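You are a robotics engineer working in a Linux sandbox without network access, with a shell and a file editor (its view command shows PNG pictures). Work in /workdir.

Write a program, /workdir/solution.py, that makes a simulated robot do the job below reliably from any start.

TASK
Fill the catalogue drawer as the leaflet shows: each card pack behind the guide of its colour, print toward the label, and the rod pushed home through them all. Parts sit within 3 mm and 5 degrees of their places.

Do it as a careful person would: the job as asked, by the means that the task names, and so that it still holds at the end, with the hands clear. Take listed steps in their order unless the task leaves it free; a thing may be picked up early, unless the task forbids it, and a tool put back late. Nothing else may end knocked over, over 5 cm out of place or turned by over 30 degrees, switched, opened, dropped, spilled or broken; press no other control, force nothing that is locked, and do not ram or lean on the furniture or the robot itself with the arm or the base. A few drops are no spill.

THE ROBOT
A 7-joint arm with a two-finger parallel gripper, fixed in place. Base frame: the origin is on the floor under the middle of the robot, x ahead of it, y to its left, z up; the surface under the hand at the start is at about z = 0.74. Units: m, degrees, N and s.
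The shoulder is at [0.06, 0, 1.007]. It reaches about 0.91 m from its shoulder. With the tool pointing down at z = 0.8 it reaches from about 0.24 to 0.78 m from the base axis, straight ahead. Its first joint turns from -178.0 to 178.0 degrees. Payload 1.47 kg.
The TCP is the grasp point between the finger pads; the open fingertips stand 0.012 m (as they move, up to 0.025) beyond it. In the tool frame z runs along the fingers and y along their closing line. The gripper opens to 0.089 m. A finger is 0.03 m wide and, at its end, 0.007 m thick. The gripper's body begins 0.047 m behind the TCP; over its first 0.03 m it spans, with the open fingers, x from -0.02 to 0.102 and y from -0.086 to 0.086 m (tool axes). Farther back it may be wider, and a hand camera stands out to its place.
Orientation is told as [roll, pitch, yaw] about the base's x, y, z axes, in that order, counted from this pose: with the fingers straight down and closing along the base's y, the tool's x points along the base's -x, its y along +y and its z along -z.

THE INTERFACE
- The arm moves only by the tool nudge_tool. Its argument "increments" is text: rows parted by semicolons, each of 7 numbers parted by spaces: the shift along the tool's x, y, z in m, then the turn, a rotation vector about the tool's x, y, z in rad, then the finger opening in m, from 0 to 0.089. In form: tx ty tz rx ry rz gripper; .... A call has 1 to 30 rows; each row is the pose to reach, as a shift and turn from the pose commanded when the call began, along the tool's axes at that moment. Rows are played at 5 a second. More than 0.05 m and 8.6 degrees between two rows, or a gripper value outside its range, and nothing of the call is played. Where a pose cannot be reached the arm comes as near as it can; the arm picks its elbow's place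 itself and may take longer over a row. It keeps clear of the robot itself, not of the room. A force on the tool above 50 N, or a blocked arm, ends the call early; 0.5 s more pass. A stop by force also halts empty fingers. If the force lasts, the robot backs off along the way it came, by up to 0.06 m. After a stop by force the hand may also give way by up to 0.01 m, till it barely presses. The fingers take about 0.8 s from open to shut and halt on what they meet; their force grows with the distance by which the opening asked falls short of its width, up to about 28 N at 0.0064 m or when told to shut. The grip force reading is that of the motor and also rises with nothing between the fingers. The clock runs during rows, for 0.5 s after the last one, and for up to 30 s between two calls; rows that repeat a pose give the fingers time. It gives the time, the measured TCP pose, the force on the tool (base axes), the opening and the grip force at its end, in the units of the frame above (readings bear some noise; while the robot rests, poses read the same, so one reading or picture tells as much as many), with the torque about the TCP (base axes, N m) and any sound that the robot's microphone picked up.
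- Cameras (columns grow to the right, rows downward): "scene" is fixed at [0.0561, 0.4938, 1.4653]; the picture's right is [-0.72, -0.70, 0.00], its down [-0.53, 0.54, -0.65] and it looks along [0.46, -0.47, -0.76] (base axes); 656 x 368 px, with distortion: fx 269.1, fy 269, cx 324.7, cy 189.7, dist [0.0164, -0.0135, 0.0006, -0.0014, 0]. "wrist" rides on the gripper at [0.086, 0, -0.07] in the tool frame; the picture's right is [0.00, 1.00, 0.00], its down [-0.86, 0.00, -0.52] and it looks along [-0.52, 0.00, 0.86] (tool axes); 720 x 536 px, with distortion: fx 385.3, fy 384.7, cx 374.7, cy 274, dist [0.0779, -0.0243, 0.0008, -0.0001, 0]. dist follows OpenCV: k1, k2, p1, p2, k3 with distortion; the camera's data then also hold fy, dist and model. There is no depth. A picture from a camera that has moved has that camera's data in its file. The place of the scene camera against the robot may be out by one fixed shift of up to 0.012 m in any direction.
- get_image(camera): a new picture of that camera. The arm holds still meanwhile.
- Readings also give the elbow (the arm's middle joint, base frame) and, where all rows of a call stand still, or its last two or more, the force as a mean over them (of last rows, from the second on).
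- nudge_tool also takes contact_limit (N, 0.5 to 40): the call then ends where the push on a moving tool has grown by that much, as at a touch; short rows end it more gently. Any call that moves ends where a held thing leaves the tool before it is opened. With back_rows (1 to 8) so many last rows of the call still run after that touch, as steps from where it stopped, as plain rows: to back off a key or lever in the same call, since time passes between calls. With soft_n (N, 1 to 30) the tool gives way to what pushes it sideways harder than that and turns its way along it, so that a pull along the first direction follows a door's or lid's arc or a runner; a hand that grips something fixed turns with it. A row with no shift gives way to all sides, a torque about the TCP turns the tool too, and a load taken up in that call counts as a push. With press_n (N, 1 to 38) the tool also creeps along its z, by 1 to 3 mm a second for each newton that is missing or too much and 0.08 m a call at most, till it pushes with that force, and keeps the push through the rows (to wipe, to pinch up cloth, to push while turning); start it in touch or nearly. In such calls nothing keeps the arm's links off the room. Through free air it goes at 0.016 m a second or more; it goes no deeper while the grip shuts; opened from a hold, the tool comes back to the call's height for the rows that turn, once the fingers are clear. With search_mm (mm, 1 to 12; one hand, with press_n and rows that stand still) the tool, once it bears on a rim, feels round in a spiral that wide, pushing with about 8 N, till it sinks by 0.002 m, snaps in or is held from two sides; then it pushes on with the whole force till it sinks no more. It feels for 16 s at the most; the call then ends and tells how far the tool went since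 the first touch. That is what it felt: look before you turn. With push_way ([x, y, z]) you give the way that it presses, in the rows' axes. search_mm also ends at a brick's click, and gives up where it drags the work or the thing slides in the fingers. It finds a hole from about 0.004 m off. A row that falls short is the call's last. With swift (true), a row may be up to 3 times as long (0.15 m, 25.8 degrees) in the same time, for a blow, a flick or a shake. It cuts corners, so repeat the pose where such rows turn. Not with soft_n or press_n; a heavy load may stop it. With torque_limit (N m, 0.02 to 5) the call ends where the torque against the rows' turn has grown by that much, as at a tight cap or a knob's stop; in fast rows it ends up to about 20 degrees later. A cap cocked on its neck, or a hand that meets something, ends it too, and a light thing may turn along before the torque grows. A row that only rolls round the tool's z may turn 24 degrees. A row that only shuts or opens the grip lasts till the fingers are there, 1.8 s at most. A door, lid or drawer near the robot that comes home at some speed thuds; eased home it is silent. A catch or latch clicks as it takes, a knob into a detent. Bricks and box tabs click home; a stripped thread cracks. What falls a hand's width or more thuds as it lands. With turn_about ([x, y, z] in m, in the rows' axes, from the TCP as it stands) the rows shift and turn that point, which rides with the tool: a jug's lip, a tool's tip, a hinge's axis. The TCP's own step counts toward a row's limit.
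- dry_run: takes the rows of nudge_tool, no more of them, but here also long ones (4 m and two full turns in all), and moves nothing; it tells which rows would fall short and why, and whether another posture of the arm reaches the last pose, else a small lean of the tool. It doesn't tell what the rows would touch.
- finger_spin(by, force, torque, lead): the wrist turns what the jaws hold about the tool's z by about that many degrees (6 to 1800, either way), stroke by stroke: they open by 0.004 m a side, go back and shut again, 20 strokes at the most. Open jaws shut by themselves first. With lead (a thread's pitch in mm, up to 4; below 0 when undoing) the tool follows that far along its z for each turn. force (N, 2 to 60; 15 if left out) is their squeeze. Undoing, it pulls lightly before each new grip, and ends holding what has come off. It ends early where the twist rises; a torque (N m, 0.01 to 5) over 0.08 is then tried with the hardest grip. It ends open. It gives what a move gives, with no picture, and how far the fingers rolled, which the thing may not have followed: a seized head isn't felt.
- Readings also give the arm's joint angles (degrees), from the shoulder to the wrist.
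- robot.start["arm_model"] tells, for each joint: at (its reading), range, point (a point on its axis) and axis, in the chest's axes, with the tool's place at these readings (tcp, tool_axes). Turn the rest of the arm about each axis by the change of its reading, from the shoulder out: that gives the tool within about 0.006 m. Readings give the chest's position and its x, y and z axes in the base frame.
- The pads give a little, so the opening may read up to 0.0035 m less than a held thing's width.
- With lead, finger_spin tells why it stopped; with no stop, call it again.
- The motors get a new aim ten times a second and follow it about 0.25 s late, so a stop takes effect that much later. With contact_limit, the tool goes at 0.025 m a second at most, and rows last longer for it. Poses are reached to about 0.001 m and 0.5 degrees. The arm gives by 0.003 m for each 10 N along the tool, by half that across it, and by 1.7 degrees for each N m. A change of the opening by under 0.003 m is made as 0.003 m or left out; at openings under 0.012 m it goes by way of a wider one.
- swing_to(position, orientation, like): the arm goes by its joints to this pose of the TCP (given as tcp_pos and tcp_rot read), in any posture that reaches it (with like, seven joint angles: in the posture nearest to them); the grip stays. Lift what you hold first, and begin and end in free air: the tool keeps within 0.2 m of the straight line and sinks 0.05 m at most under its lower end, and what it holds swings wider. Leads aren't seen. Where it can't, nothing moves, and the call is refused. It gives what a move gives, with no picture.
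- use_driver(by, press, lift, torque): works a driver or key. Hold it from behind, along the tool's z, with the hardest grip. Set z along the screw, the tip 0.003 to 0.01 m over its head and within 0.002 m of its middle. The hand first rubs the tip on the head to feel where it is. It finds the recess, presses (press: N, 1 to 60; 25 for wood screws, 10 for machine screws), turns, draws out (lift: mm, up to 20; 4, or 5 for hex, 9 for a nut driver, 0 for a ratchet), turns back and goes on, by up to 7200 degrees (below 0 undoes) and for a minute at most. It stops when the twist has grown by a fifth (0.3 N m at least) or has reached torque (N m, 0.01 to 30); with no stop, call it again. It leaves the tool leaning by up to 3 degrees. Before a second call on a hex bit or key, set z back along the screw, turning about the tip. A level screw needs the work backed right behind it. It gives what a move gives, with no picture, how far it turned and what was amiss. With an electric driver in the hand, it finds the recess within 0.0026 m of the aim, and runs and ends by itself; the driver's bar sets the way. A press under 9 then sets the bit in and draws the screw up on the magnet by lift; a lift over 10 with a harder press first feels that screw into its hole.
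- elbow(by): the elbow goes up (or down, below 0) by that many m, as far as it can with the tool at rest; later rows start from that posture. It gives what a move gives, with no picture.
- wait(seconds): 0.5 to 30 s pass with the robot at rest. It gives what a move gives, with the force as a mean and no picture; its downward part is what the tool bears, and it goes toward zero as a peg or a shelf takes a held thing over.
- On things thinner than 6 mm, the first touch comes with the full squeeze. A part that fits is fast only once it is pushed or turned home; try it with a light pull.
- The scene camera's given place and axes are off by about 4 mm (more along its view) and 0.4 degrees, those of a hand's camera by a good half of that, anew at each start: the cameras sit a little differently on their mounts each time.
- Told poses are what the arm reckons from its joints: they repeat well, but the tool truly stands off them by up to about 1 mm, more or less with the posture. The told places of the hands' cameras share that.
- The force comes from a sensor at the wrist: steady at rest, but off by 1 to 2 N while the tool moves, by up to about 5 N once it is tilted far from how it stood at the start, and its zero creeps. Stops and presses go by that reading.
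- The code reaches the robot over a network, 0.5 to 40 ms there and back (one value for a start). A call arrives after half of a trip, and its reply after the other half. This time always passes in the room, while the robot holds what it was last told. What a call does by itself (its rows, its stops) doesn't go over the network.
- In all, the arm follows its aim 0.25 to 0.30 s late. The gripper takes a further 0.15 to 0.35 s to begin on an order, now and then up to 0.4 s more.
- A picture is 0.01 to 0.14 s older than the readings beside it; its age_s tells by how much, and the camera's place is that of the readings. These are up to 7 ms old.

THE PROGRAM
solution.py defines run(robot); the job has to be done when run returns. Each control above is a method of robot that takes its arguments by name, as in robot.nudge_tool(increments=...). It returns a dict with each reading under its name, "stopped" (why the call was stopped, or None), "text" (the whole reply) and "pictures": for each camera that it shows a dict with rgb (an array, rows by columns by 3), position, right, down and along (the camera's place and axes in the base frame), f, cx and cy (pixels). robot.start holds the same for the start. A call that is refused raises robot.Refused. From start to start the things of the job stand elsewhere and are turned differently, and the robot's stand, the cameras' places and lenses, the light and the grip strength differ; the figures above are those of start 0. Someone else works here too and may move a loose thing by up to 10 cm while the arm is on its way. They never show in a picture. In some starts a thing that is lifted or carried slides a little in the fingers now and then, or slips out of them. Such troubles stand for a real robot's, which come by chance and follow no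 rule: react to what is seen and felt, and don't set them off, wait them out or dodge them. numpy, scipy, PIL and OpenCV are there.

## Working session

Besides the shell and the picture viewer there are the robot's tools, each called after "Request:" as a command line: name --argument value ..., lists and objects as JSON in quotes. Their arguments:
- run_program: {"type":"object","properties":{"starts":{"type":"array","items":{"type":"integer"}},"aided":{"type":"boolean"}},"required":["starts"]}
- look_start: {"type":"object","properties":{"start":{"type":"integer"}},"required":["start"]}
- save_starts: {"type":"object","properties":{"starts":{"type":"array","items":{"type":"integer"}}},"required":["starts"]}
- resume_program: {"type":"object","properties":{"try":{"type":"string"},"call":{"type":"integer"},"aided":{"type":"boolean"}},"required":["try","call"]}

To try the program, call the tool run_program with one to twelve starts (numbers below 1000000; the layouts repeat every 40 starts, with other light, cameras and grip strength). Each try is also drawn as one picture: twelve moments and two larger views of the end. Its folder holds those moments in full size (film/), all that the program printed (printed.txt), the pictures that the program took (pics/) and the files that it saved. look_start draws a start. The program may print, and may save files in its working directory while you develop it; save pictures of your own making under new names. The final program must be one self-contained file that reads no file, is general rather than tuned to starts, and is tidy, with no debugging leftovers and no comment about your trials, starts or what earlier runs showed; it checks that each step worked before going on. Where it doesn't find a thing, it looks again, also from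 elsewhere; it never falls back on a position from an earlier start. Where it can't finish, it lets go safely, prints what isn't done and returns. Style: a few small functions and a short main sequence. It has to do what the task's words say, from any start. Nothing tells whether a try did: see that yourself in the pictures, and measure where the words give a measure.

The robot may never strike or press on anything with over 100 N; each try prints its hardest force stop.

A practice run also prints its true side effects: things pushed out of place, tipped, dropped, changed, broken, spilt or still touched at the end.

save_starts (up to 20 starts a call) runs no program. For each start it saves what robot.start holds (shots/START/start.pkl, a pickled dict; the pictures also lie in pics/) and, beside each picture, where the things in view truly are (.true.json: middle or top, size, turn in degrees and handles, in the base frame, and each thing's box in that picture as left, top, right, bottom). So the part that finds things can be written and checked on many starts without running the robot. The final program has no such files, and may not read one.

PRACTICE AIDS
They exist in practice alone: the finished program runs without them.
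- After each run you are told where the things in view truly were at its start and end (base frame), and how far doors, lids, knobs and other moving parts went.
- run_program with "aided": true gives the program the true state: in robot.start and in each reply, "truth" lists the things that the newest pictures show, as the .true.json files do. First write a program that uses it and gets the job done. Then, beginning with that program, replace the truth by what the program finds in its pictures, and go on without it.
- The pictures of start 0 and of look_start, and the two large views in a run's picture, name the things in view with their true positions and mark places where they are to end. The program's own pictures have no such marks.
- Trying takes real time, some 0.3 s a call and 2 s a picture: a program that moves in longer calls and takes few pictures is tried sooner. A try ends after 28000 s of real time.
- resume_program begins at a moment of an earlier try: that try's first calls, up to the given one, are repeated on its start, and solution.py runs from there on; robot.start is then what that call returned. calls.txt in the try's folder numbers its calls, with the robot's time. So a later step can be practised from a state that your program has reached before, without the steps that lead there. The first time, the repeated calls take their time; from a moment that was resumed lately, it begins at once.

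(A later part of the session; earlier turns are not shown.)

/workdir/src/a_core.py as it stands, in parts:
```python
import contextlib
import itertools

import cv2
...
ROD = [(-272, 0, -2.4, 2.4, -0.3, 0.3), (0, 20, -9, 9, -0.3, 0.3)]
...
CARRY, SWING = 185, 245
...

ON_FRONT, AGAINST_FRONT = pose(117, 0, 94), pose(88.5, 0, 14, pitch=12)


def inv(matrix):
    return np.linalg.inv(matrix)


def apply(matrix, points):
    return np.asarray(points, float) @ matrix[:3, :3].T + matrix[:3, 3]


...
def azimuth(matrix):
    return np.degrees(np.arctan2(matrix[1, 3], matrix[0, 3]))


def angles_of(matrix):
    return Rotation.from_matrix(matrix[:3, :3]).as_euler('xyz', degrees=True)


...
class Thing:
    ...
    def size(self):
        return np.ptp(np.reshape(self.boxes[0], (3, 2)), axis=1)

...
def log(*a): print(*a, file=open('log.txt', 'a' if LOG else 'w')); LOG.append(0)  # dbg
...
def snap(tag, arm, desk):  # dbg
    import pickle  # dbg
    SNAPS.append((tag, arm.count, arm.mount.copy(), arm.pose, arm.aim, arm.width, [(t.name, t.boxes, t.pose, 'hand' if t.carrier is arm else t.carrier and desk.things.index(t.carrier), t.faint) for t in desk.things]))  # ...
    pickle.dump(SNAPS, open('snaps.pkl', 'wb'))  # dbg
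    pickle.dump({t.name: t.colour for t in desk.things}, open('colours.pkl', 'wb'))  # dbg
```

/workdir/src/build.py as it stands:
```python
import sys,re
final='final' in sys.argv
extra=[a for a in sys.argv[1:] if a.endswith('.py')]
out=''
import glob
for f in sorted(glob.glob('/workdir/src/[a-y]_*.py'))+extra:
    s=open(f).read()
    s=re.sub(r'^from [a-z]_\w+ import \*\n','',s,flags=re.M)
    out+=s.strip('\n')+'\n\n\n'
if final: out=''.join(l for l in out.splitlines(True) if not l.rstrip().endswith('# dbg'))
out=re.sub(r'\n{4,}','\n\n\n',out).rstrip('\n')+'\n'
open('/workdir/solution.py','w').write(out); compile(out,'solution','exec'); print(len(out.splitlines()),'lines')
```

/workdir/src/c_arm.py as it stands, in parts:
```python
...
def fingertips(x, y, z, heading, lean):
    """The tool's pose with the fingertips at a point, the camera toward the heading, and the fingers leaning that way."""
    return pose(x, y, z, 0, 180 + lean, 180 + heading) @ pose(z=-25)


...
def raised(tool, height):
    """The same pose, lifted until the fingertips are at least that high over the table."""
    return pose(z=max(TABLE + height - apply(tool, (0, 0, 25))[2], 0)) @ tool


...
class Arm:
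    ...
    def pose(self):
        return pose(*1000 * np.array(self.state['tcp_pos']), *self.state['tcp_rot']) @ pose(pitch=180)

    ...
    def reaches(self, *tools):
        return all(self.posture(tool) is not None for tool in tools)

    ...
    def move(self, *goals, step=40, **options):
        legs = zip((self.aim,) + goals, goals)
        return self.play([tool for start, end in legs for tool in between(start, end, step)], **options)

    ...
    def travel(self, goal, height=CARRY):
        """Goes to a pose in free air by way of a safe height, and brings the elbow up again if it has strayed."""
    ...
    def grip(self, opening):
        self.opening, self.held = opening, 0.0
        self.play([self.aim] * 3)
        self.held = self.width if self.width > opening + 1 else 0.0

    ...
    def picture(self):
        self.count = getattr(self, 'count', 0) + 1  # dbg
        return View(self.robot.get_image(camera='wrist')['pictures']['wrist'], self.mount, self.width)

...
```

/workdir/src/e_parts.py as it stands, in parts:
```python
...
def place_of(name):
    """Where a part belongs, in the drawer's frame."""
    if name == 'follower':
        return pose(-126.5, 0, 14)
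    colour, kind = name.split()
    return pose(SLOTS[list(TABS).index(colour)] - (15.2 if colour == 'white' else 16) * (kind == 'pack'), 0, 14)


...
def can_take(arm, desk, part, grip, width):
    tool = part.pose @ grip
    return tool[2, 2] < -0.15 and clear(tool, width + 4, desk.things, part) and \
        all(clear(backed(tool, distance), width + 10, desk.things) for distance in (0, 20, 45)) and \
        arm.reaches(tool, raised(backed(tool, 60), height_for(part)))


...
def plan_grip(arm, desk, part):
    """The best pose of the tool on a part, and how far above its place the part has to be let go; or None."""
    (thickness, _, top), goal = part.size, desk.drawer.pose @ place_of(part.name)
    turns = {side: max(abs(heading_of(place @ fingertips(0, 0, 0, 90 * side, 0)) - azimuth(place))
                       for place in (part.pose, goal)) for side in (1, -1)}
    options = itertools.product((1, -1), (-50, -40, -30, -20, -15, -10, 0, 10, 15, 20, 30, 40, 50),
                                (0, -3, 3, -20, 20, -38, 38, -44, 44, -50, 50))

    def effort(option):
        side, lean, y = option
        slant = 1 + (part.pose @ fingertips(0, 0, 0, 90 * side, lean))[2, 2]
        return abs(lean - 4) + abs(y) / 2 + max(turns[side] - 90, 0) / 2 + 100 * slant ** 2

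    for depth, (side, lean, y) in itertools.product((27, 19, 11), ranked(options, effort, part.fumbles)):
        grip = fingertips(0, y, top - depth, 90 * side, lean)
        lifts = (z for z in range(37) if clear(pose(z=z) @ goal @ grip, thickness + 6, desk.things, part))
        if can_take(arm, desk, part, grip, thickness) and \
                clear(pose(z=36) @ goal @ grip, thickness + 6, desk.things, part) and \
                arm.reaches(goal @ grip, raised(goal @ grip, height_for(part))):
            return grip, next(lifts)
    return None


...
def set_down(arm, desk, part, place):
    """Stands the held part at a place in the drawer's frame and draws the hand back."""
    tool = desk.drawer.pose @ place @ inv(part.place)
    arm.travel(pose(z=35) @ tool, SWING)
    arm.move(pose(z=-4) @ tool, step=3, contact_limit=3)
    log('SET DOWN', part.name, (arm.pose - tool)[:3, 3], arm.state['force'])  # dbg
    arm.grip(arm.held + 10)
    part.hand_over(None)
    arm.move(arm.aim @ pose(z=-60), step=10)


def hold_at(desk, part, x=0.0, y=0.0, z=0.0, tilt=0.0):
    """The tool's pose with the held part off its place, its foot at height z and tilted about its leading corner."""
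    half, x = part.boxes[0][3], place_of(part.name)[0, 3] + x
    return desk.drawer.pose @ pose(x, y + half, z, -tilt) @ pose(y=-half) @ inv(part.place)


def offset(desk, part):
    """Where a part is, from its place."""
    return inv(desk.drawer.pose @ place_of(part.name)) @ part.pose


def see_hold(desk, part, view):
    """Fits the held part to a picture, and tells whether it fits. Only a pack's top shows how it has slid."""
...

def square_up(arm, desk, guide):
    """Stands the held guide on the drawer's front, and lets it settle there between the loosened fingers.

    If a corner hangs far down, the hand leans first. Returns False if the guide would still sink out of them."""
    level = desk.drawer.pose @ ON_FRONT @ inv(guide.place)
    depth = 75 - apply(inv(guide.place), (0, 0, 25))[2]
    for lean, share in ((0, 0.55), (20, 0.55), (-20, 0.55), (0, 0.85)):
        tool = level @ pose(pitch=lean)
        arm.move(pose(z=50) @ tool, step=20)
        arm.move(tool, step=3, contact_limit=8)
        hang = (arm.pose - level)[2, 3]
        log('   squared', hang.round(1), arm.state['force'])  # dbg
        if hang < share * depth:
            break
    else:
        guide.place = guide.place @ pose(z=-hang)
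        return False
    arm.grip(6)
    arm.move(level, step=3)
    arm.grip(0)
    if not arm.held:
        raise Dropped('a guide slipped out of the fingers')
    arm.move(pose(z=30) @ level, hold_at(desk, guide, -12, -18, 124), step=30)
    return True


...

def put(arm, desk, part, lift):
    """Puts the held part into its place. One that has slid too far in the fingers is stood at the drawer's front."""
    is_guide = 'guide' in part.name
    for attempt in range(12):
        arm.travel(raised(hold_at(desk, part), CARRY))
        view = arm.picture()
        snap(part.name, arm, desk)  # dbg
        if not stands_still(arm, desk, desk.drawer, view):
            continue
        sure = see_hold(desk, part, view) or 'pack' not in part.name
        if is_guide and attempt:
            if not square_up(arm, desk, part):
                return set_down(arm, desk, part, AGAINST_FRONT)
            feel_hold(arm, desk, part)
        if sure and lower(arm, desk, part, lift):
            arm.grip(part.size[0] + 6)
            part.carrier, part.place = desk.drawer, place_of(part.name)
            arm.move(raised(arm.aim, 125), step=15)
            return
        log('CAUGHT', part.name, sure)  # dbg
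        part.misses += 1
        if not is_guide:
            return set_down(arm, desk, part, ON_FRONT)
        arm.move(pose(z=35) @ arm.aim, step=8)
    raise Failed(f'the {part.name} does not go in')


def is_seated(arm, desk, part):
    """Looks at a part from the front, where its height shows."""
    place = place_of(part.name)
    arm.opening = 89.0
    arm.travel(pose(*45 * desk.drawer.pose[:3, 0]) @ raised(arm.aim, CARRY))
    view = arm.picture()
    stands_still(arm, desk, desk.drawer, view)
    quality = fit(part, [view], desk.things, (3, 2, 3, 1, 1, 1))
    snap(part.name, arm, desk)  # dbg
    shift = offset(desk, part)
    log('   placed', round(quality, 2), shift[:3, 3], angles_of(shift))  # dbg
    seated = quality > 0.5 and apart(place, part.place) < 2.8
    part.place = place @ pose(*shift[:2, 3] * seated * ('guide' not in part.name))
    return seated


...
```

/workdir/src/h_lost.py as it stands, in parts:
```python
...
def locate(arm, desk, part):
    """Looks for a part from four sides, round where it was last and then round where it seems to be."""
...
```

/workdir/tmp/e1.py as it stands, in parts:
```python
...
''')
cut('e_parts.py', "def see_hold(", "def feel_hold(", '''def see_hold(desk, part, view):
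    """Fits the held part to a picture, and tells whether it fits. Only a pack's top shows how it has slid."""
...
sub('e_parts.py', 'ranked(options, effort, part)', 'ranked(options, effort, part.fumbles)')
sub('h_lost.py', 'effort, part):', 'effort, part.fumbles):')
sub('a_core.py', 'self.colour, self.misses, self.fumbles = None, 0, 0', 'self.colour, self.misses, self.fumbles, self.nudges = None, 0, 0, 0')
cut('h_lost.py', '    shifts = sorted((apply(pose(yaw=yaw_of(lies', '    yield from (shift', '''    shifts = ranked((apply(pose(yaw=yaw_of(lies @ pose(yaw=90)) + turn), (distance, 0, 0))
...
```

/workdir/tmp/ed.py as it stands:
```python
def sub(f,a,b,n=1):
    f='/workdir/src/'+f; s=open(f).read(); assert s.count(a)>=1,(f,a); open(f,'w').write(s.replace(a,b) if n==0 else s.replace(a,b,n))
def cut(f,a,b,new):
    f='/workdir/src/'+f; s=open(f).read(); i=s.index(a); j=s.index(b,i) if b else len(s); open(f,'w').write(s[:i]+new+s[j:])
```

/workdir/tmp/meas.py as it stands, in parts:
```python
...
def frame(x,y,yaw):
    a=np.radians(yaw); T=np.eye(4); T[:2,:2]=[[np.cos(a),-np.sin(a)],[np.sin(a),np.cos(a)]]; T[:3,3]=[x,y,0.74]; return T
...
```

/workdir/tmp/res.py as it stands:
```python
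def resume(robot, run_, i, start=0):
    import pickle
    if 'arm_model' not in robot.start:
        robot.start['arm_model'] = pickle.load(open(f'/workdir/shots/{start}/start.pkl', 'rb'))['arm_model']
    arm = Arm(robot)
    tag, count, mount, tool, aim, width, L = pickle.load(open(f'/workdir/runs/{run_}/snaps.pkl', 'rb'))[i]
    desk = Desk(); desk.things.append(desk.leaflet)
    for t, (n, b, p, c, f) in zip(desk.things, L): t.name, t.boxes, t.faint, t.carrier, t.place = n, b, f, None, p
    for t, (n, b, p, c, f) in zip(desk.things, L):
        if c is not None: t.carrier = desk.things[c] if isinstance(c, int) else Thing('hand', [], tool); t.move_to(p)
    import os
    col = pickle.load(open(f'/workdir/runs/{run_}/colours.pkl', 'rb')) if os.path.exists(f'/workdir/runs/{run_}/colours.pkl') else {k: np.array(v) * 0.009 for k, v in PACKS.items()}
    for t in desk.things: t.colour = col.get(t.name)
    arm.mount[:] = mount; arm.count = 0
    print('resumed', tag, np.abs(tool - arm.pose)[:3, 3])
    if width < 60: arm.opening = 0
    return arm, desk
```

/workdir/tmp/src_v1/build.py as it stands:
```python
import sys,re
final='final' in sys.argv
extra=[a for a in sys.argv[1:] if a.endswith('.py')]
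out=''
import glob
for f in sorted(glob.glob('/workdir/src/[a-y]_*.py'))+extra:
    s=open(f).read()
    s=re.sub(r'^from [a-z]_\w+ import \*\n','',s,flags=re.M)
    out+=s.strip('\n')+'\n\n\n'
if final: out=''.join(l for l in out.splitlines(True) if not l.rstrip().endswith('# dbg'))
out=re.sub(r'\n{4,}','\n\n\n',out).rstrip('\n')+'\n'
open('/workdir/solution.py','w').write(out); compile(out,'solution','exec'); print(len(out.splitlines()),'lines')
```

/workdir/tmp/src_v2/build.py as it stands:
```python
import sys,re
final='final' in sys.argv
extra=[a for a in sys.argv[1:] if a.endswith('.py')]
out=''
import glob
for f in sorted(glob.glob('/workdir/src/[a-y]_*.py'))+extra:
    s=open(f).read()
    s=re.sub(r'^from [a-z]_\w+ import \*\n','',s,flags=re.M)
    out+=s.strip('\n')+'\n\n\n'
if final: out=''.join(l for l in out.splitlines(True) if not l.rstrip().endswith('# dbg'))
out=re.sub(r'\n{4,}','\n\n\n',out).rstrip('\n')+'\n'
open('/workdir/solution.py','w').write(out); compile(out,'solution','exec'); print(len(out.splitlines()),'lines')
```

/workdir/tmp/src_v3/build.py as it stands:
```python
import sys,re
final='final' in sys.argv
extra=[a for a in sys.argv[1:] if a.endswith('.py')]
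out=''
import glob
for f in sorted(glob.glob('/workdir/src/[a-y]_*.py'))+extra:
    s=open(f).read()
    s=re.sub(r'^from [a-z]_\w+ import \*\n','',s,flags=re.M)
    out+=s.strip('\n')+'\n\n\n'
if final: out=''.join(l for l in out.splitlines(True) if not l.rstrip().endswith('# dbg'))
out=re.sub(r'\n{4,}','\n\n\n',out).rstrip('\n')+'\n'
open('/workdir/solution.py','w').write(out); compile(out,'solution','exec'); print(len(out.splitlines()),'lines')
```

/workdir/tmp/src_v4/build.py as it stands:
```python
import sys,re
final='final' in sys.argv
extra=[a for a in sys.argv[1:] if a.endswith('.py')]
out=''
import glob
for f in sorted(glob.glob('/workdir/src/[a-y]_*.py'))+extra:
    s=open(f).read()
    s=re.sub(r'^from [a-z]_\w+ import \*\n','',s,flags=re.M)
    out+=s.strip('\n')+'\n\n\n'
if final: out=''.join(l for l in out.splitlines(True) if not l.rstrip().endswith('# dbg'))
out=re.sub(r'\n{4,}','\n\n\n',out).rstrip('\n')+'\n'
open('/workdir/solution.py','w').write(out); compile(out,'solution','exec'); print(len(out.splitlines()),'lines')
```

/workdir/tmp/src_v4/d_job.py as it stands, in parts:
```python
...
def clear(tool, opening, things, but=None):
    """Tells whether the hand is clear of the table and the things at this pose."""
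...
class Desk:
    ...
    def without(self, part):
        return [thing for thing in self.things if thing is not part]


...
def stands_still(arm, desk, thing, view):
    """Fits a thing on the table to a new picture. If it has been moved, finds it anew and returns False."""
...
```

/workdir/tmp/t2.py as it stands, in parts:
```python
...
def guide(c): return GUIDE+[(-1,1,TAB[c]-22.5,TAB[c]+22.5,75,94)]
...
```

```bash
cd /workdir && cat > tmp/x9.py <<'EOF'
def run(robot):
    arm, desk = resume(robot, '035_start210', 15, 10)
    part = desk.part('purple guide')
    for share, z in ((1, 37), (0.6, 37), (0, 37)):
        n = part.pose[:3, 0] * np.sign(part.pose[2, 0])
        point = apply(part.pose, (0, 0, z)) + n
        tool = fingertips(0, 0, 0, azimuth(part.pose), 0)
        axis = np.cross((0, 0, 1), n); turn = np.eye(4); turn[:3, :3] = Rotation.from_rotvec(share * axis / np.linalg.norm(axis) * np.arccos(n[2])).as_matrix()
        tool = pose(*point) @ turn @ tool
        shift = -25 * desk.drawer.pose[:3, 0]
        print(share, 'reach', arm.reaches(tool), arm.reaches(raised(tool, 160)), 'clear', clear(pose(z=4) @ tool, 0, desk.without(part)))
        arm.opening = 0
        arm.travel(pose(z=25) @ tool, 150)
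        arm.move(pose(z=-12) @ tool, step=3, contact_limit=2)
        arm.move(pose(*shift) @ arm.aim, step=2, press_n=4)
        print(arm.state['force'], (arm.pose - tool)[:3, 3])
        arm.aim = arm.pose
        arm.move(pose(z=40) @ arm.aim, step=10)
        before = apply(inv(desk.drawer.pose) @ part.pose, (0, 0, 37))
        locate(arm, desk, part)
        print('moved', before, apply(inv(desk.drawer.pose) @ part.pose, (0, 0, 37)) - before)
EOF
cd src && python build.py ../tmp/res.py ../tmp/x9.py; ls ../shots | wc -l
```

```text
1535 lines
40
```

Request:
resume_program --try "035_start210" --call 191

```text
start 210: the program ran to its end; ended at 417 s after 54 calls; force stops 0; side effects: none; picture: runs/036_start210/film.png
truly, at the start (base frame, m): catalogue drawer middle [0.589, 0.051, 0.787], turned -77.0 degrees; guide card middle [0.417, -0.278, 0.793], turned -77.0 degrees; card pack middle [0.663, 0.376, 0.783], turned -98.0 degrees; guide card middle [0.441, -0.383, 0.793], turned -77.0 degrees; card pack middle [0.396, 0.424, 0.783], turned -91.0 degrees; guide card middle [0.392, -0.173, 0.793], turned -77.0 degrees; card pack middle [0.394, 0.256, 0.783], turned -91.0 degrees; guide card middle [0.425, -0.313, 0.793], turned -77.0 degrees; card pack middle [0.656, 0.321, 0.783], turned -98.0 degrees; guide card middle [0.4, -0.208, 0.793], turned -77.0 degrees; card pack middle [0.395, 0.312, 0.783], turned -91.0 degrees; guide card middle [0.433, -0.348, 0.793], turned -77.0 degrees; card pack middle [0.671, 0.432, 0.783], turned -98.0 degrees; guide card middle [0.408, -0.243, 0.793], turned -77.0 degrees; card pack middle [0.396, 0.368, 0.783], turned -91.0 degrees; follower block middle [0.648, 0.265, 0.785], turned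 -98.0 degrees
truly, at the end (base frame, m): catalogue drawer middle [0.589, 0.051, 0.787], turned -77.0 degrees; guide card middle [0.416, -0.278, 0.793], turned -77.0 degrees; card pack middle [0.663, 0.376, 0.783], turned -98.0 degrees; guide card middle [0.441, -0.383, 0.793], turned -77.0 degrees; card pack middle [0.396, 0.424, 0.783], turned -91.0 degrees; guide card middle [0.392, -0.172, 0.793], turned -77.0 degrees; card pack middle [0.394, 0.256, 0.783], turned -91.0 degrees; guide card middle [0.425, -0.313, 0.793], turned -77.0 degrees; card pack middle [0.656, 0.321, 0.783], turned -98.0 degrees; guide card middle [0.4, -0.207, 0.793], turned -77.0 degrees; card pack middle [0.395, 0.312, 0.783], turned -91.0 degrees; guide card middle [0.589, -0.009, 0.783], turned 13.0 degrees; card pack middle [0.671, 0.432, 0.783], turned -98.0 degrees; guide card middle [0.569, 0.139, 0.801], turned -77.0 degrees; card pack middle [0.565, 0.154, 0.791], turned -77.0 degrees; follower block middle [0.56, 0.174, 0.793], turned -76.0 degrees
resumed located [46.3 32.9 16.1]
1 reach True True clear False
[2.6, -3.2, 4.0] [-5.5 22.  -1.1]
moved [ 69.2 -12.5  43.2] [-0.5 -0.2  0.2]
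0.6 reach True True clear False
[2.2, -2.6, 3.7] [-4.9 22.2  1.3]
moved [ 68.7 -12.8  43.5] [ 0.  -0.1  0. ]
0 reach True True clear True
[1.6, -2.5, 4.1] [-3.9 22.8  4.8]
moved [ 68.7 -12.9  43.5] [-0.4 -0.9 -0.1]
```

```bash
cd /workdir && cat > tmp/e2.py <<'EOF'
from ed import *
cut('e_parts.py', "def square_up(", "def is_seated(", '''def lower_guide(arm, desk, guide, bottom):
    """Sets one corner of the held guide into its groove, feels for the groove's end, and levels the guide."""
    at = functools.partial(hold_at, desk, guide)
    arm.move(at(0, -1.8, 105, 5), step=10)
    for x in (0, 0.45, -0.45):
        if not arm.move(at(2 * x, -1.8, 68, 5), step=5, contact_limit=4):
            return
        if arm.move(at(2 * x, -1.8, 62, 5), at(x, -1.8, 58, 5), step=2, contact_limit=5):
            touched = not arm.move(at(x, 4, 58, 5), step=0.8, contact_limit=1.5)
            y = apply(offset(desk, guide), (0, 67, 0))[1] - 67
            log('   corner', touched, x, round(y, 1))  # dbg
            if touched and abs(y) < 3 and arm.move(at(x, y + 1, 55, 4), at(x, y + 0.6, 49), step=2, contact_limit=8):
                arm.move(at(x, y + 0.3, bottom), step=5, contact_limit=8)
            return


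def lower_block(arm, desk, part, bottom):
    """Lowers the follower, or a pack past its guide's label. If it lands on a side, tries a little beside that."""
    at = functools.partial(hold_at, desk, part)
    aside, x = (0, 0, 0.8, -0.8)[part.misses % 4], 2 if part.name == 'follower' else 0.5
    arm.move(at(aside, 0, 112), step=10)
    if arm.move(at(aside, 0, 102), at(1.2, 0, 96), at(1.2, 0, 85), at(x, 0, 69), step=4, contact_limit=5):
        for y in (0, 2, -2, 4, -4):
            if arm.move(at(x, y, 68), at(x, y, 58), at(0, y, bottom), step=4, contact_limit=5):
                log('   beside', y)  # dbg
                return


def put(arm, desk, part, lift):
    """Puts the held part into its place. Returns False if it has slid in the fingers or catches."""
    for _ in range(4):
        arm.travel(raised(hold_at(desk, part), CARRY))
        view = arm.picture()
        snap(part.name, arm, desk)  # dbg
        if stands_still(arm, desk, desk.drawer, view):
            break
    if see_hold(desk, part, view) or 'pack' not in part.name:
        (lower_guide if 'guide' in part.name else lower_block)(arm, desk, part, 14.5 + lift)
    log('   down', offset(desk, part)[:3, 3], angles_of(offset(desk, part)), arm.state['force'])  # dbg
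    if offset(desk, part)[2, 3] > max(lift + 3, 25):
        return False
    arm.grip(part.size[0] + 6)
    part.carrier, part.place = desk.drawer, place_of(part.name)
    arm.move(raised(arm.aim, 125), step=15)
    return True


def put_aside(arm, desk, part):
    """Stands the held part at the drawer's front, where it can be taken anew."""
    def effort(place):
        tool = desk.drawer.pose @ place @ inv(part.place)
        return not arm.reaches(tool, pose(z=50) @ tool), place[0, 0] < 0, -tool[:2, 2] @ tool[:2, 3]

    log('CAUGHT', part.name, offset(desk, part)[2, 3].round(1))  # dbg
    part.misses += 1
    arm.move(raised(arm.aim, 140), step=8)
    set_down(arm, desk, part, min(ASKEW if 'guide' in part.name else (ON_FRONT, ON_FRONT @ pose(yaw=180)), key=effort))


''')
sub('e_parts.py', 'arm.travel(pose(z=35) @ tool, SWING)', 'arm.travel(raised(pose(z=35) @ tool, 150), SWING)')
sub('e_parts.py', 'itertools.product((27, 19, 11),', 'itertools.product((36, 27, 19, 11),')
sub('e_parts.py', '''        if can_take(arm, desk, part, grip, thickness) and \\
                clear(pose(z=36) @ goal @ grip, thickness + 6, desk.things, part) and \\
''', '''        if clear(pose(z=36) @ goal @ grip, thickness + 6, desk.things, part) and \\
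                can_take(arm, desk, part, grip, thickness) and \\
''')
sub('a_core.py', 'import contextlib\n', 'import contextlib\nimport functools\n')
sub('a_core.py', "ON_FRONT, AGAINST_FRONT = pose(117, 0, 94), pose(88.5, 0, 14, pitch=12)\n", '''# Where a part can stand for a while, in the drawer's frame. A guide is too wide to stand level between the sides.
ON_FRONT, AGAINST_FRONT = pose(117, 0, 94), pose(88.5, 0, 14, pitch=12)
ASKEW = [AGAINST_FRONT @ pose(0, 25 * side, 30.5, roll=27 * side) for side in (1, -1)]
''')
sub('h_lost.py', '''        put(arm, desk, part, lift)
''', '''        if not put(arm, desk, part, lift):
            put_aside(arm, desk, part)
''')
EOF
PYTHONPATH=tmp python tmp/e2.py && cat > tmp/x10.py <<'EOF'
real_run = run
def run(robot):
    rng = np.random.default_rng(int(robot.start['tcp_pos'][0] * 1e4))
    real = globals()['fetch']
    done = set()
    def forced(arm, part, grip, width):
        if part.name in done or 'pack' in part.name:
            return real(arm, part, grip, width)
        done.add(part.name)
        tip = apply(grip, (0, 0, 25)); depth = 75 - tip[2]; k = rng.random()
        y, z, roll = k * rng.uniform(-14, 14), k * rng.uniform(0, depth - 4), k * rng.uniform(-18, 18)
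        wrong = pose(*tip) @ pose(0, y, z, roll) @ pose(*-tip) @ grip
        log('FORCED', part.name, round(y, 1), round(z, 1), round(roll, 1))
        if not arm.reaches(part.pose @ wrong, raised(part.pose @ wrong, CARRY)):
            wrong = pose(0, 0, z) @ grip
        held = real(arm, part, wrong, width)
        if held:
            arm.move(raised(arm.aim, 150), step=20)
            part.place = part.place @ wrong @ inv(grip)
        return held
    globals()['fetch'] = forced
    real_run(robot)
EOF
cat > tmp/sum.sh <<'EOF'
#!/bin/bash
# usage: sum.sh batch maxlines start...
b=$1; n=$2; shift 2
for s in "$@"; do echo "== $s"; awk '/LOCATED/{l=1} / grip \[/{if(l){sub(/.* grip/,"GRIP"); sub(/ t .*/,""); print}; l=0; next} /CAUGHT|DROPPED|PRESSED|LOCATED|REGRASP|SET DOWN|NUDGE|gripped 7|AGAIN|FORCED|beside -?[24]|corner [A-Za-z]* -?0.45|ROD/' /workdir/runs/${b}_start$s/log.txt | sed 's/ chest.*//; s/  */ /g; s/forced release//; s/SET DOWN.*\[.* \(-\?[0-9.]*\) \?\] \[.*/down \1/; s/\(\[\| \)\(-\?[0-9]\{2,3\}\|-\?[1-9]\|-0\)\.[0-9]\?/\1\2/g; s/\[ /[/g; s/ \+\]/]/g; s/  */ /g' | cut -c1-78 | awk '/^(FORCED|DROPPED|AGAIN|NUDGE|PRESSED|ROD)/{printf "\n%s",$0; f=/^FORCED/; next} /^CAUGHT/{if(f) printf " | C %s",$NF; else printf "\n%s",$0; f=0; next} {sub(/LOCATED [a-z]*( guide| pack)?/,"LOC"); printf " | %s",$0}' | grep -v "^AGAIN drawer 0.[0-9]* \[-\?[01]" | head -$n; done
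EOF
cd src && python build.py ../tmp/x10.py; cd ..; tmp/sum.sh 035 6 212
```

```text
1489 lines
== 212

DROPPED stopped in row 17: [573 -14 950] 244 | LOC 0.87 0.71 [541 -83 807] [96 -89 147] | REGRASP 75 [-180 15 153] [-90 -12 180] | GRIP [-6 2 37] [90 -0 -105] |  gripped 75 18 [0.3, -0, -0] | down 1 | LOC 0.79 0.21 [616 -176 821] [-90 -9 92] | GRIP [0. -38 48] [180 -40 90]
CAUGHT orange guide True
CAUGHT orange guide True
CAUGHT orange guide True | down 34 | LOC 0.82 0.22 [558 -163 785] [-27 12 -93] | GRIP [0. -38 48] [180 -10 90]
DROPPED None [484 -356 849] 683 | LOC 0.85 0.12 [484 -355 748] [1 0.8 -108] | GRIP [0. 0. 48] [180 0. 90]
```

Request:
run_program --starts '[3,18,205,8,26,20]'

```text
start 3: the program ran to its end; ended at 1098 s after 641 calls; force stops 0; side effects: none; picture: runs/037_start3/film.png
truly, at the start (base frame, m): catalogue drawer middle [0.63, -0.039, 0.787], turned -75.0 degrees; guide card middle [0.561, -0.371, 0.793], turned -118.0 degrees; card pack middle [0.678, 0.31, 0.783], turned -108.0 degrees; guide card middle [0.511, -0.467, 0.793], turned -118.0 degrees; card pack middle [0.421, 0.357, 0.783], turned -90.0 degrees; guide card middle [0.612, -0.276, 0.793], turned -118.0 degrees; card pack middle [0.421, 0.189, 0.783], turned -90.0 degrees; guide card middle [0.544, -0.403, 0.793], turned -118.0 degrees; card pack middle [0.66, 0.257, 0.783], turned -108.0 degrees; guide card middle [0.595, -0.308, 0.793], turned -118.0 degrees; card pack middle [0.421, 0.245, 0.783], turned -90.0 degrees; guide card middle [0.528, -0.435, 0.793], turned -118.0 degrees; card pack middle [0.695, 0.364, 0.783], turned -108.0 degrees; guide card middle [0.578, -0.339, 0.793], turned -118.0 degrees; card pack middle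 [0.421, 0.301, 0.783], turned -90.0 degrees; follower block middle [0.643, 0.204, 0.785], turned -108.0 degrees
truly, at the end (base frame, m): catalogue drawer middle [0.63, -0.04, 0.787], turned -69.0 degrees; guide card middle [0.666, -0.135, 0.801], turned -69.0 degrees; card pack middle [0.661, -0.12, 0.791], turned -69.0 degrees; guide card middle [0.655, -0.105, 0.801], turned -69.0 degrees; card pack middle [0.649, -0.09, 0.791], turned -69.0 degrees; guide card middle [0.644, -0.075, 0.801], turned -69.0 degrees; card pack middle [0.637, -0.06, 0.791], turned -69.0 degrees; guide card middle [0.633, -0.045, 0.801], turned -69.0 degrees; card pack middle [0.626, -0.028, 0.791], turned -70.0 degrees; guide card middle [0.621, -0.015, 0.801], turned -69.0 degrees; card pack middle [0.614, 0.0, 0.791], turned -69.0 degrees; guide card middle [0.609, 0.015, 0.801], turned -69.0 degrees; card pack middle [0.604, 0.03, 0.791], turned -68.0 degrees; guide card middle [0.599, 0.045, 0.801], turned -69.0 degrees; card pack middle [0.592, 0.059, 0.791], turned -69.0 degrees; follower block middle [0.586, 0.077, 0.793], turned -69.0 degrees
The drawer is filled and the rod is home.

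start 18: the program ran to its end; ended at 1194 s after 615 calls; force stops 0; side effects: none; picture: runs/037_start18/film.png
truly, at the start (base frame, m): catalogue drawer middle [0.624, -0.064, 0.787], turned 79.0 degrees; guide card middle [0.564, -0.443, 0.793], turned -81.0 degrees; card pack middle [0.686, 0.267, 0.783], turned -98.0 degrees; guide card middle [0.58, -0.55, 0.793], turned -81.0 degrees; card pack middle [0.425, 0.323, 0.783], turned -91.0 degrees; guide card middle [0.548, -0.336, 0.793], turned -81.0 degrees; card pack middle [0.422, 0.155, 0.783], turned -91.0 degrees; guide card middle [0.569, -0.479, 0.793], turned -81.0 degrees; card pack middle [0.678, 0.211, 0.783], turned -98.0 degrees; guide card middle [0.553, -0.372, 0.793], turned -81.0 degrees; card pack middle [0.423, 0.211, 0.783], turned -91.0 degrees; guide card middle [0.574, -0.514, 0.793], turned -81.0 degrees; card pack middle [0.694, 0.322, 0.783], turned -98.0 degrees; guide card middle [0.558, -0.408, 0.793], turned -81.0 degrees; card pack middle [0.424, 0.267, 0.783], turned -91.0 degrees; follower block middle [0.67, 0.156, 0.785], turned -98.0 degrees
truly, at the end (base frame, m): catalogue drawer middle [0.614, -0.06, 0.787], turned 102.0 degrees; guide card middle [0.532, -0.419, 0.793], turned -103.0 degrees; card pack middle [0.686, 0.267, 0.783], turned -98.0 degrees; guide card middle [0.507, -0.525, 0.793], turned -103.0 degrees; card pack middle [0.425, 0.323, 0.783], turned -91.0 degrees; guide card middle [0.554, -0.313, 0.793], turned -104.0 degrees; card pack middle [0.422, 0.155, 0.783], turned -91.0 degrees; guide card middle [0.599, 0.043, 0.826], turned 102.0 degrees; card pack middle [0.678, 0.211, 0.783], turned -98.0 degrees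; guide card middle [0.62, -0.086, 0.801], turned 102.0 degrees; card pack middle [0.624, -0.102, 0.791], turned 102.0 degrees; guide card middle [0.626, -0.117, 0.801], turned 102.0 degrees; card pack middle [0.631, -0.134, 0.791], turned 102.0 degrees; guide card middle [0.633, -0.148, 0.801], turned 102.0 degrees; card pack middle [0.637, -0.163, 0.791], turned 101.0 degrees; follower block middle [0.64, -0.184, 0.793], turned 102.0 degrees
Stopped, as the blue guide has fallen and was not found again. Not in place: blue guide, blue pack, yellow guide, yellow pack, green guide, green pack, red guide, red pack, rod

start 205: the program ran to its end; ended at 1055 s after 625 calls; force stops 0; side effects: none; picture: runs/037_start205/film.png
truly, at the start (base frame, m): catalogue drawer middle [0.687, -0.081, 0.787], turned -95.0 degrees; guide card middle [0.525, -0.402, 0.793], turned -82.0 degrees; card pack middle [0.683, 0.245, 0.783], turned -90.0 degrees; guide card middle [0.54, -0.509, 0.793], turned -82.0 degrees; card pack middle [0.492, 0.317, 0.783], turned -85.0 degrees; guide card middle [0.51, -0.295, 0.793], turned -82.0 degrees; card pack middle [0.506, 0.149, 0.783], turned -85.0 degrees; guide card middle [0.53, -0.438, 0.793], turned -82.0 degrees; card pack middle [0.683, 0.189, 0.783], turned -90.0 degrees; guide card middle [0.515, -0.331, 0.793], turned -82.0 degrees; card pack middle [0.502, 0.205, 0.783], turned -85.0 degrees; guide card middle [0.535, -0.473, 0.793], turned -82.0 degrees; card pack middle [0.683, 0.301, 0.783], turned -90.0 degrees; guide card middle [0.52, -0.366, 0.793], turned -82.0 degrees; card pack middle [0.497, 0.261, 0.783], turned -85.0 degrees; follower block middle [0.684, 0.133, 0.785], turned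 -90.0 degrees
truly, at the end (base frame, m): catalogue drawer middle [0.688, -0.081, 0.787], turned -95.0 degrees; guide card middle [0.679, -0.182, 0.801], turned -95.0 degrees; card pack middle [0.682, -0.165, 0.791], turned -95.0 degrees; guide card middle [0.682, -0.15, 0.801], turned -95.0 degrees; card pack middle [0.684, -0.133, 0.791], turned -95.0 degrees; guide card middle [0.685, -0.119, 0.801], turned -95.0 degrees; card pack middle [0.687, -0.103, 0.791], turned -95.0 degrees; guide card middle [0.688, -0.087, 0.801], turned -95.0 degrees; card pack middle [0.69, -0.072, 0.791], turned -95.0 degrees; guide card middle [0.691, -0.055, 0.801], turned -95.0 degrees; card pack middle [0.691, -0.038, 0.791], turned -95.0 degrees; guide card middle [0.693, -0.023, 0.801], turned -95.0 degrees; card pack middle [0.694, -0.006, 0.791], turned -95.0 degrees; guide card middle [0.696, 0.009, 0.801], turned -95.0 degrees; card pack middle [0.697, 0.024, 0.791], turned -94.0 degrees; follower block middle [0.699, 0.045, 0.793], turned -95.0 degrees
The drawer is filled and the rod is home.

start 8: the program ran to its end; ended at 1152 s after 693 calls; force stops 0; side effects: none; picture: runs/037_start8/film.png
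truly, at the start (base frame, m): catalogue drawer middle [0.557, 0.019, 0.787], turned -109.0 degrees; guide card middle [0.395, -0.37, 0.793], turned -81.0 degrees; card pack middle [0.548, 0.369, 0.783], turned -84.0 degrees; guide card middle [0.411, -0.477, 0.793], turned -81.0 degrees; card pack middle [0.334, 0.441, 0.783], turned -85.0 degrees; guide card middle [0.378, -0.263, 0.793], turned -81.0 degrees; card pack middle [0.349, 0.273, 0.783], turned -85.0 degrees; guide card middle [0.4, -0.406, 0.793], turned -81.0 degrees; card pack middle [0.554, 0.313, 0.783], turned -84.0 degrees; guide card middle [0.383, -0.299, 0.793], turned -81.0 degrees; card pack middle [0.344, 0.329, 0.783], turned -85.0 degrees; guide card middle [0.406, -0.441, 0.793], turned -81.0 degrees; card pack middle [0.542, 0.424, 0.783], turned -84.0 degrees; guide card middle [0.389, -0.334, 0.793], turned -81.0 degrees; card pack middle [0.339, 0.385, 0.783], turned -85.0 degrees; follower block middle [0.56, 0.257, 0.785], turned -84.0 degrees
truly, at the end (base frame, m): catalogue drawer middle [0.557, 0.018, 0.787], turned -98.0 degrees; guide card middle [0.544, -0.083, 0.801], turned -98.0 degrees; card pack middle [0.546, -0.068, 0.791], turned -97.0 degrees; guide card middle [0.548, -0.051, 0.801], turned -98.0 degrees; card pack middle [0.549, -0.035, 0.791], turned -98.0 degrees; guide card middle [0.553, -0.02, 0.801], turned -98.0 degrees; card pack middle [0.554, -0.004, 0.791], turned -97.0 degrees; guide card middle [0.557, 0.012, 0.801], turned -98.0 degrees; card pack middle [0.56, 0.029, 0.791], turned -97.0 degrees; guide card middle [0.561, 0.044, 0.801], turned -98.0 degrees; card pack middle [0.562, 0.061, 0.791], turned -98.0 degrees; guide card middle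 [0.565, 0.076, 0.801], turned -98.0 degrees; card pack middle [0.567, 0.091, 0.791], turned -98.0 degrees; guide card middle [0.569, 0.108, 0.801], turned -98.0 degrees; card pack middle [0.571, 0.123, 0.791], turned -97.0 degrees; follower block middle [0.574, 0.143, 0.793], turned -97.0 degrees
The drawer is filled and the rod is home.

start 26: the program ran to its end; ended at 1047 s after 610 calls; force stops 0; side effects: none; picture: runs/037_start26/film.png
truly, at the start (base frame, m): catalogue drawer middle [0.684, -0.123, 0.787], turned -88.0 degrees; guide card middle [0.602, -0.463, 0.793], turned -125.0 degrees; card pack middle [0.651, 0.24, 0.783], turned -82.0 degrees; guide card middle [0.54, -0.551, 0.793], turned -125.0 degrees; card pack middle [0.472, 0.315, 0.783], turned -90.0 degrees; guide card middle [0.663, -0.374, 0.793], turned -125.0 degrees; card pack middle [0.474, 0.147, 0.783], turned -90.0 degrees; guide card middle [0.581, -0.492, 0.793], turned -125.0 degrees; card pack middle [0.659, 0.184, 0.783], turned -82.0 degrees; guide card middle [0.643, -0.403, 0.793], turned -125.0 degrees; card pack middle [0.473, 0.203, 0.783], turned -90.0 degrees; guide card middle [0.561, -0.522, 0.793], turned -125.0 degrees; card pack middle [0.643, 0.295, 0.783], turned -82.0 degrees; guide card middle [0.622, -0.433, 0.793], turned -125.0 degrees; card pack middle [0.473, 0.259, 0.783], turned -90.0 degrees; follower block middle [0.667, 0.129, 0.785], turned -82.0 degrees
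truly, at the end (base frame, m): catalogue drawer middle [0.694, -0.094, 0.787], turned -84.0 degrees; guide card middle [0.704, -0.196, 0.801], turned -84.0 degrees; card pack middle [0.703, -0.179, 0.791], turned -84.0 degrees; guide card middle [0.701, -0.163, 0.801], turned -84.0 degrees; card pack middle [0.698, -0.146, 0.791], turned -84.0 degrees; guide card middle [0.698, -0.132, 0.801], turned -84.0 degrees; card pack middle [0.697, -0.116, 0.791], turned -84.0 degrees; guide card middle [0.695, -0.1, 0.801], turned -84.0 degrees; card pack middle [0.694, -0.084, 0.791], turned -84.0 degrees; guide card middle [0.691, -0.068, 0.801], turned -84.0 degrees; card pack middle [0.689, -0.052, 0.791], turned -84.0 degrees; guide card middle [0.688, -0.036, 0.801], turned -84.0 degrees; card pack middle [0.687, -0.021, 0.791], turned -83.0 degrees; guide card middle [0.685, -0.004, 0.801], turned -84.0 degrees; card pack middle [0.683, 0.01, 0.791], turned -85.0 degrees; follower block middle [0.681, 0.031, 0.793], turned -84.0 degrees
The drawer is filled and the rod is home.

start 20: the program ran to its end; ended at 1120 s after 663 calls; force stops 0; side effects: none; picture: runs/037_start20/film.png
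truly, at the start (base frame, m): catalogue drawer middle [0.574, -0.055, 0.787], turned -84.0 degrees; guide card middle [0.521, -0.375, 0.793], turned -72.0 degrees; card pack middle [0.592, 0.325, 0.783], turned -69.0 degrees; guide card middle [0.554, -0.478, 0.793], turned -72.0 degrees; card pack middle [0.381, 0.362, 0.783], turned -81.0 degrees; guide card middle [0.488, -0.272, 0.793], turned -72.0 degrees; card pack middle [0.406, 0.196, 0.783], turned -81.0 degrees; guide card middle [0.532, -0.409, 0.793], turned -72.0 degrees; card pack middle [0.612, 0.273, 0.783], turned -69.0 degrees; guide card middle [0.499, -0.306, 0.793], turned -72.0 degrees; card pack middle [0.398, 0.252, 0.783], turned -81.0 degrees; guide card middle [0.543, -0.444, 0.793], turned -72.0 degrees; card pack middle [0.573, 0.378, 0.783], turned -69.0 degrees; guide card middle [0.51, -0.341, 0.793], turned -72.0 degrees; card pack middle [0.389, 0.307, 0.783], turned -81.0 degrees; follower block middle [0.632, 0.22, 0.785], turned -69.0 degrees
truly, at the end (base frame, m): catalogue drawer middle [0.573, -0.055, 0.787], turned -78.0 degrees; guide card middle [0.594, -0.155, 0.801], turned -78.0 degrees; card pack middle [0.592, -0.138, 0.791], turned -79.0 degrees; guide card middle [0.588, -0.123, 0.801], turned -78.0 degrees; card pack middle [0.585, -0.109, 0.791], turned -78.0 degrees; guide card middle [0.582, -0.092, 0.801], turned -78.0 degrees; card pack middle [0.578, -0.076, 0.791], turned -79.0 degrees; guide card middle [0.575, -0.061, 0.801], turned -78.0 degrees; card pack middle [0.572, -0.045, 0.791], turned -78.0 degrees; guide card middle [0.568, -0.029, 0.801], turned -78.0 degrees; card pack middle [0.564, -0.016, 0.791], turned -78.0 degrees; guide card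 middle [0.562, 0.003, 0.801], turned -78.0 degrees; card pack middle [0.559, 0.018, 0.791], turned -78.0 degrees; guide card middle [0.556, 0.034, 0.801], turned -78.0 degrees; card pack middle [0.552, 0.049, 0.791], turned -79.0 degrees; follower block middle [0.548, 0.067, 0.793], turned -79.0 degrees
The drawer is filled and the rod is home.
```

```bash
cd /workdir && tmp/sum.sh 037 14 3 18 205 8 26 20 | sed 's/FORCED //; s/ guide//; s/\[0\. /[/; s/\[180 /[/; s/LOC \([0-9.]*\) [0-9.]* \[[^ ]* [^ ]* /LOC \1 [/g' | cut -c1-260
```

```text
== 3

follower 0.0 0.1 0.2
white -1 5 -5 | C 57 | down 22 | LOC 0.87 [787] [29 12 -69] | GRIP [50 39] [10 90]
purple 2 3 5 | C 41 | down 22 | LOC 0.88 [785] [26 13 -67] | GRIP [44 48] [0. 90]
orange 0.9 13 10 | C 49 | down 25 | LOC 0.85 [785] [27 12 -66] | GRIP [44 48] [0. 90]
blue 2 24 -15 | C 69 | down 28 | LOC 0.85 [789] [32 14 -67] | GRIP [50 39] [0. 90]
yellow 2 2 5 | C 50 | down 21 | LOC 0.86 [785] [29 21 -69] | GRIP [38 56] [0. 90]
green 5 4 -5 | C 55 | down 14 | LOC 0.84 [785] [28 15 -67] | GRIP [44 48] [0. 90]
red 0.4 2 -2 |  corner True 0.45 -2
== 18

AGAIN stand 0.76 [-0 -5] 1
AGAIN stand 0.75 [-0 -5] 2
follower 5 2 10 | C 29 | down 24 | LOC 0.91 [834] [0.1 -0 -79] | GRIP [0. 42] [0. 90]
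white -9 4 -7 | C 30 | down 29 | LOC 0.75 [786] [-27 12 98] | GRIP [-44 48] [0. -90]
purple -3 10 -8 | C 56 | down 20 | LOC 0.8 [787] [-29 14 100] | GRIP [-44 48] [0. -90]
CAUGHT purple 50 | down 2 | LOC 0.81 [786] [-28 12 102] | GRIP [-44 48] [0. -90]
CAUGHT purple pack 49 | down 2 | LOC 0.93 [834] [0.1 -0 -78] | GRIP [0. 48] [0. 90]
orange 5 9 -5 | C 71 | down 25 | LOC 0.77 [789] [-32 15 102] | GRIP [-50 39] [0. -90]
CAUGHT orange 49 | down 6 | LOC 0.8 [787] [-30 14 101] | GRIP [-50 39] [10 -90]
blue -0 0.2 -1 |  corner True -05 -0 | C 34 | down 21 | LOC 0.74 [786] [-28 23 101] | GRIP [-50 48] [10 -90]
CAUGHT blue 47 | down 8 | LOC 0.46 [808] [-119 0.4 109] | LOC 0.26 [772] [-47 -3 98] | LOC 0.39 [770] [-84 -2 -73] | LOC 0.33 [778] [-47 2 96]
== 205

follower -0 1 0.6
white -9 17 5 | C 71 | down 25 | LOC 0.84 [790] [32 15 -95] | GRIP [38 48] [-10 90]
purple -10 8 -11 |  corner True 0.45 0.2 | C 36 | down 27 | LOC 0.87 [784] [27 13 -92] | GRIP [50 48] [-10 90]
orange -5 17 6 |  corner True -05 -0 | C 52 | down  | LOC 0.84 [788] [31 14 -93] | GRIP [44 48] [-10 90]
blue 8 9 -1 | C 64 | down 23 | LOC 0.85 [786] [29 15 -93] | GRIP [50 48] [-10 90]
yellow 0.2 2 -0
green 6 4 1 | C 46 | down  | LOC 0.85 [785] [28 20 -92] | GRIP [44 56] [-10 90]
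red -3 2 -5 | C 49 | down 15 | LOC 0.88 [789] [31 12 -95] | GRIP [20 56] [0. 90] |  beside 2
== 8

follower 4 5 2 | C 41 | down 21 | LOC 0.95 [833] [0.2 0.1 -97] | GRIP [0. 42] [0. 90]
white -2 11 6 | C 49 | down 21 | LOC 0.8 [787] [30 14 -95] | GRIP [50 39] [10 90]
purple 0.7 2 0.1 | C 45 | down 13 | LOC 0.78 [785] [28 15 -95] | GRIP [50 39] [20 90]
orange -3 10 -1 | C 67 | down 22 | LOC 0.82 [788] [31 14 -97] | GRIP [50 39] [10 90]
blue 0.4 1 -2
yellow 6 16 1 | C 58 | down  | LOC 0.82 [786] [28 15 -96] | GRIP [50 39] [20 90]
green -1 18 -0 | C 65 | down 22 | LOC 0.8 [788] [31 15 -96] | GRIP [50 39] [10 90]
red 9 16 -7 | C 71 | down 23 | LOC 0.78 [788] [32 24 -97] | GRIP [50 48] [0. 90]
== 26

AGAIN stand 0.59 [3 -1] 0.5
AGAIN stand 0.78 [1 -3] 0.7
follower 2 2 -2
AGAIN stand 0.78 [0.3 0.1] 0.1
white 0.3 0.0 -3 | C 31 | down 18 | LOC 0.84 [788] [28 15 -82] | GRIP [38 48] [0. 90]
AGAIN stand 0.74 [-0 0.1] -0
purple -1 16 -6 | C 62 | down 26 | LOC 0.79 [792] [31 15 -83] | GRIP [50 39] [-10 90]
orange -3 6 8 | C 42 | down 21 | LOC 0.82 [786] [28 15 -82] | GRIP [50 48] [-10 90]
blue 3 6 2 | C 49 | down 16 | LOC 0.73 [790] [28 15 -82] | GRIP [38 48] [-10 90]
yellow 4 5 11 | C 49 | down 23 | LOC 0.83 [786] [27 13 -82] | GRIP [50 48] [-10 90]
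green 1 1 0.7
AGAIN stand 0.6 [-0 0.2] -0
red 0.1 1 1 |  corner True -05 -0
== 20

follower 3 2 -3 | C 55 | down 3 | LOC 0.95 [833] [-0 -0 -78] | GRIP [0. 42] [0. 90]
white -1 1 0.2
purple 5 10 -1 | C 52 | down 23 | LOC 0.82 [784] [26 12 -78] | GRIP [50 39] [20 90]
orange 1 6 -1 |  corner True 0.45 -0 | C 41 | down 22 | LOC 0.86 [785] [28 21 -76] | GRIP [50 48] [0. 90]
blue -0 1 0.2
yellow -1 5 1
green -4 6 4 | C 47 | down 22 | LOC 0.84 [786] [29 13 -78] | GRIP [50 39] [10 90]
CAUGHT green pack 41 | down 5 | LOC 0.93 [834] [0.1 0. -78] | GRIP [-44 56] [0. 90]
red -5 9 -1 | C 65 | down 15 | LOC 0.88 [788] [31 14 -77] | GRIP [38 48] [0. 90]
```

```bash
cd /workdir && grep -A9 "guide grip \[  0. -[45]" runs/037_start18/log.txt | grep -v "drawer\|swing" | cut -c1-120 | head -50; cat tmp/loc.py | head -20
```

```text
white guide grip [  0. -44.  48.] [180.   0. -90.] t 421.1
   gripped 2.0 24.4 [0.5, -0.9, 0.1]
   hand True [ 0. -0. -0.] [0. 0. 0.]
  stop row 6: the force on the [-3.9 -1.1  0.1] [1.0, 0.3, -0.3]
   corner True 0 -0.2
   down [-0.2  0.5  2.3] [ 0.2 -0.3 -0. ] [-0.7, 0.0, 2.6]
   placed 0.83 [0.1 0.1 0.3] [-0.  -0.1  0.1]
   pack stand 0.73 [-0.2  0.3] -0.0
--
purple guide grip [  0. -44.  48.] [180.   0. -90.] t 570.3
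   gripped 2.0 24.2 [0.5, -1.2, 1.0]
   hand True [ 0.1  0.  -0. ] [0. 0. 0.]
  stop row 3: the force on the [-6.8 -2.2 -0.6] [2.2, -0.3, 1.2]
   corner True 0 -3.1
   down [ 0.7 -2.8 50.4] [-5.  -0.1  0.1] [2.2, -0.3, 1.2]
CAUGHT purple guide 50.4
  stop row 16: the force on th [ 0.6 -0.2 -6.8] [-0.7, -0.4, 0.7]
SET DOWN purple guide [-0.6  0.2  2.8] [-0.7, -0.4, 0.7]
--
purple guide grip [  0. -44.  48.] [180.   0. -90.] t 630.1
   gripped 2.0 24.2 [0.1, -1.3, 0.5]
   hand True [0.1 0.  0. ] [0. 0. 0.]
  stop row 6: the force on the [-3.9 -0.5 -0.4] [0.7, -0.1, 0.0]
   corner True 0 0.1
   down [-0.4  0.4  1.2] [ 0.  -0.1  0. ] [-0.5, -0.5, 2.6]
   placed 0.97 [-0.1  0.2  0. ] [-0.2 -0.1  0. ]
   pack stand 0.89 [-0.5 -0.1] 0.1
--
orange guide grip [  0. -50.  39.] [180.   0. -90.] t 836.6
   gripped 2.0 24.4 [0.3, -0.6, 0.7]
   hand True [ 0.4 -0.   0. ] [0. 0. 0.]
  stop row 4: the force on the [-5.4 -1.2 -0.3] [0.8, -0.1, 0.3]
   corner True 0 -1.6
  stop row 6: the force on the [  5.1   1.5 -16.9] [-0.3, -0.1, 1.3]
   down [-0.3  0.6 49.2] [-3.3 -0.2  0.2] [-0.3, -0.1, 1.3]
CAUGHT orange guide 49.2
  stop row 16: the force on th [  0.2  -0.4 -10.9] [0.8, 0.2, 1.4]
--
orange guide grip [  0. -50.  39.] [180.  10. -90.] t 897.7
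   gripped 2.0 24.0 [0.5, -1.0, 0.8]
   hand True [ 0.2 -0.  -0. ] [-0.  0.  0.]
  stop row 6: the force on the [-3.9 -0.9 -0.7] [0.7, -0.2, 0.2]
   corner True 0 -0.6
   down [-0.3  0.2 15.7] [ 0.4  0.1 -0.1] [0.8, -0.4, 0.3]
   placed 0.82 [-0.2 -0.2  0. ] [-0. -0.  0.]
--
blue guide grip [  0. -50.  48.] [180.  10. -90.] t 1054.5
   gripped 2.0 24.1 [1.1, -1.2, 1.2]
   hand True [ 0.1 -0.   0. ] [-0.  0.  0.]
  stop row 8: the force on the [-1.5 -0.5 -0.2] [1.0, -0.5, 0.1]
from b_find import *

HALF_TURNS = [pose(), pose(yaw=180), pose(roll=180), pose(pitch=180)]
LIT = {'purple': (60, 47, 68), 'orange': (90, 64, 40), 'yellow': (87, 78, 37), 'red': (82, 47, 44),
       'green': (56, 74, 56), 'blue': (42, 55, 78), 'white': (88, 84, 80)}
RAYS = lattice(np.arange(-200, 200) / 200, np.arange(-150, 150) / 200, 1)[:, :, 0]


def middle_of(part):
    return pose(z=part.boxes[0][5] / 2)


def ranges(boxes, eye, rays):
    """How far along each ray from the eye the boxes begin."""
    boxes, rays = np.asarray(boxes, float), rays[..., None, :] + 1e-9
    low, high = (boxes[:, ::2] + 0.05 - eye) / rays, (boxes[:, 1::2] - 0.05 - eye) / rays
    enter, leave = np.minimum(low, high).max(-1), np.maximum(low, high).min(-1)
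    return np.where((enter < leave) & (leave > 0), enter, np.inf).min(-1)
```

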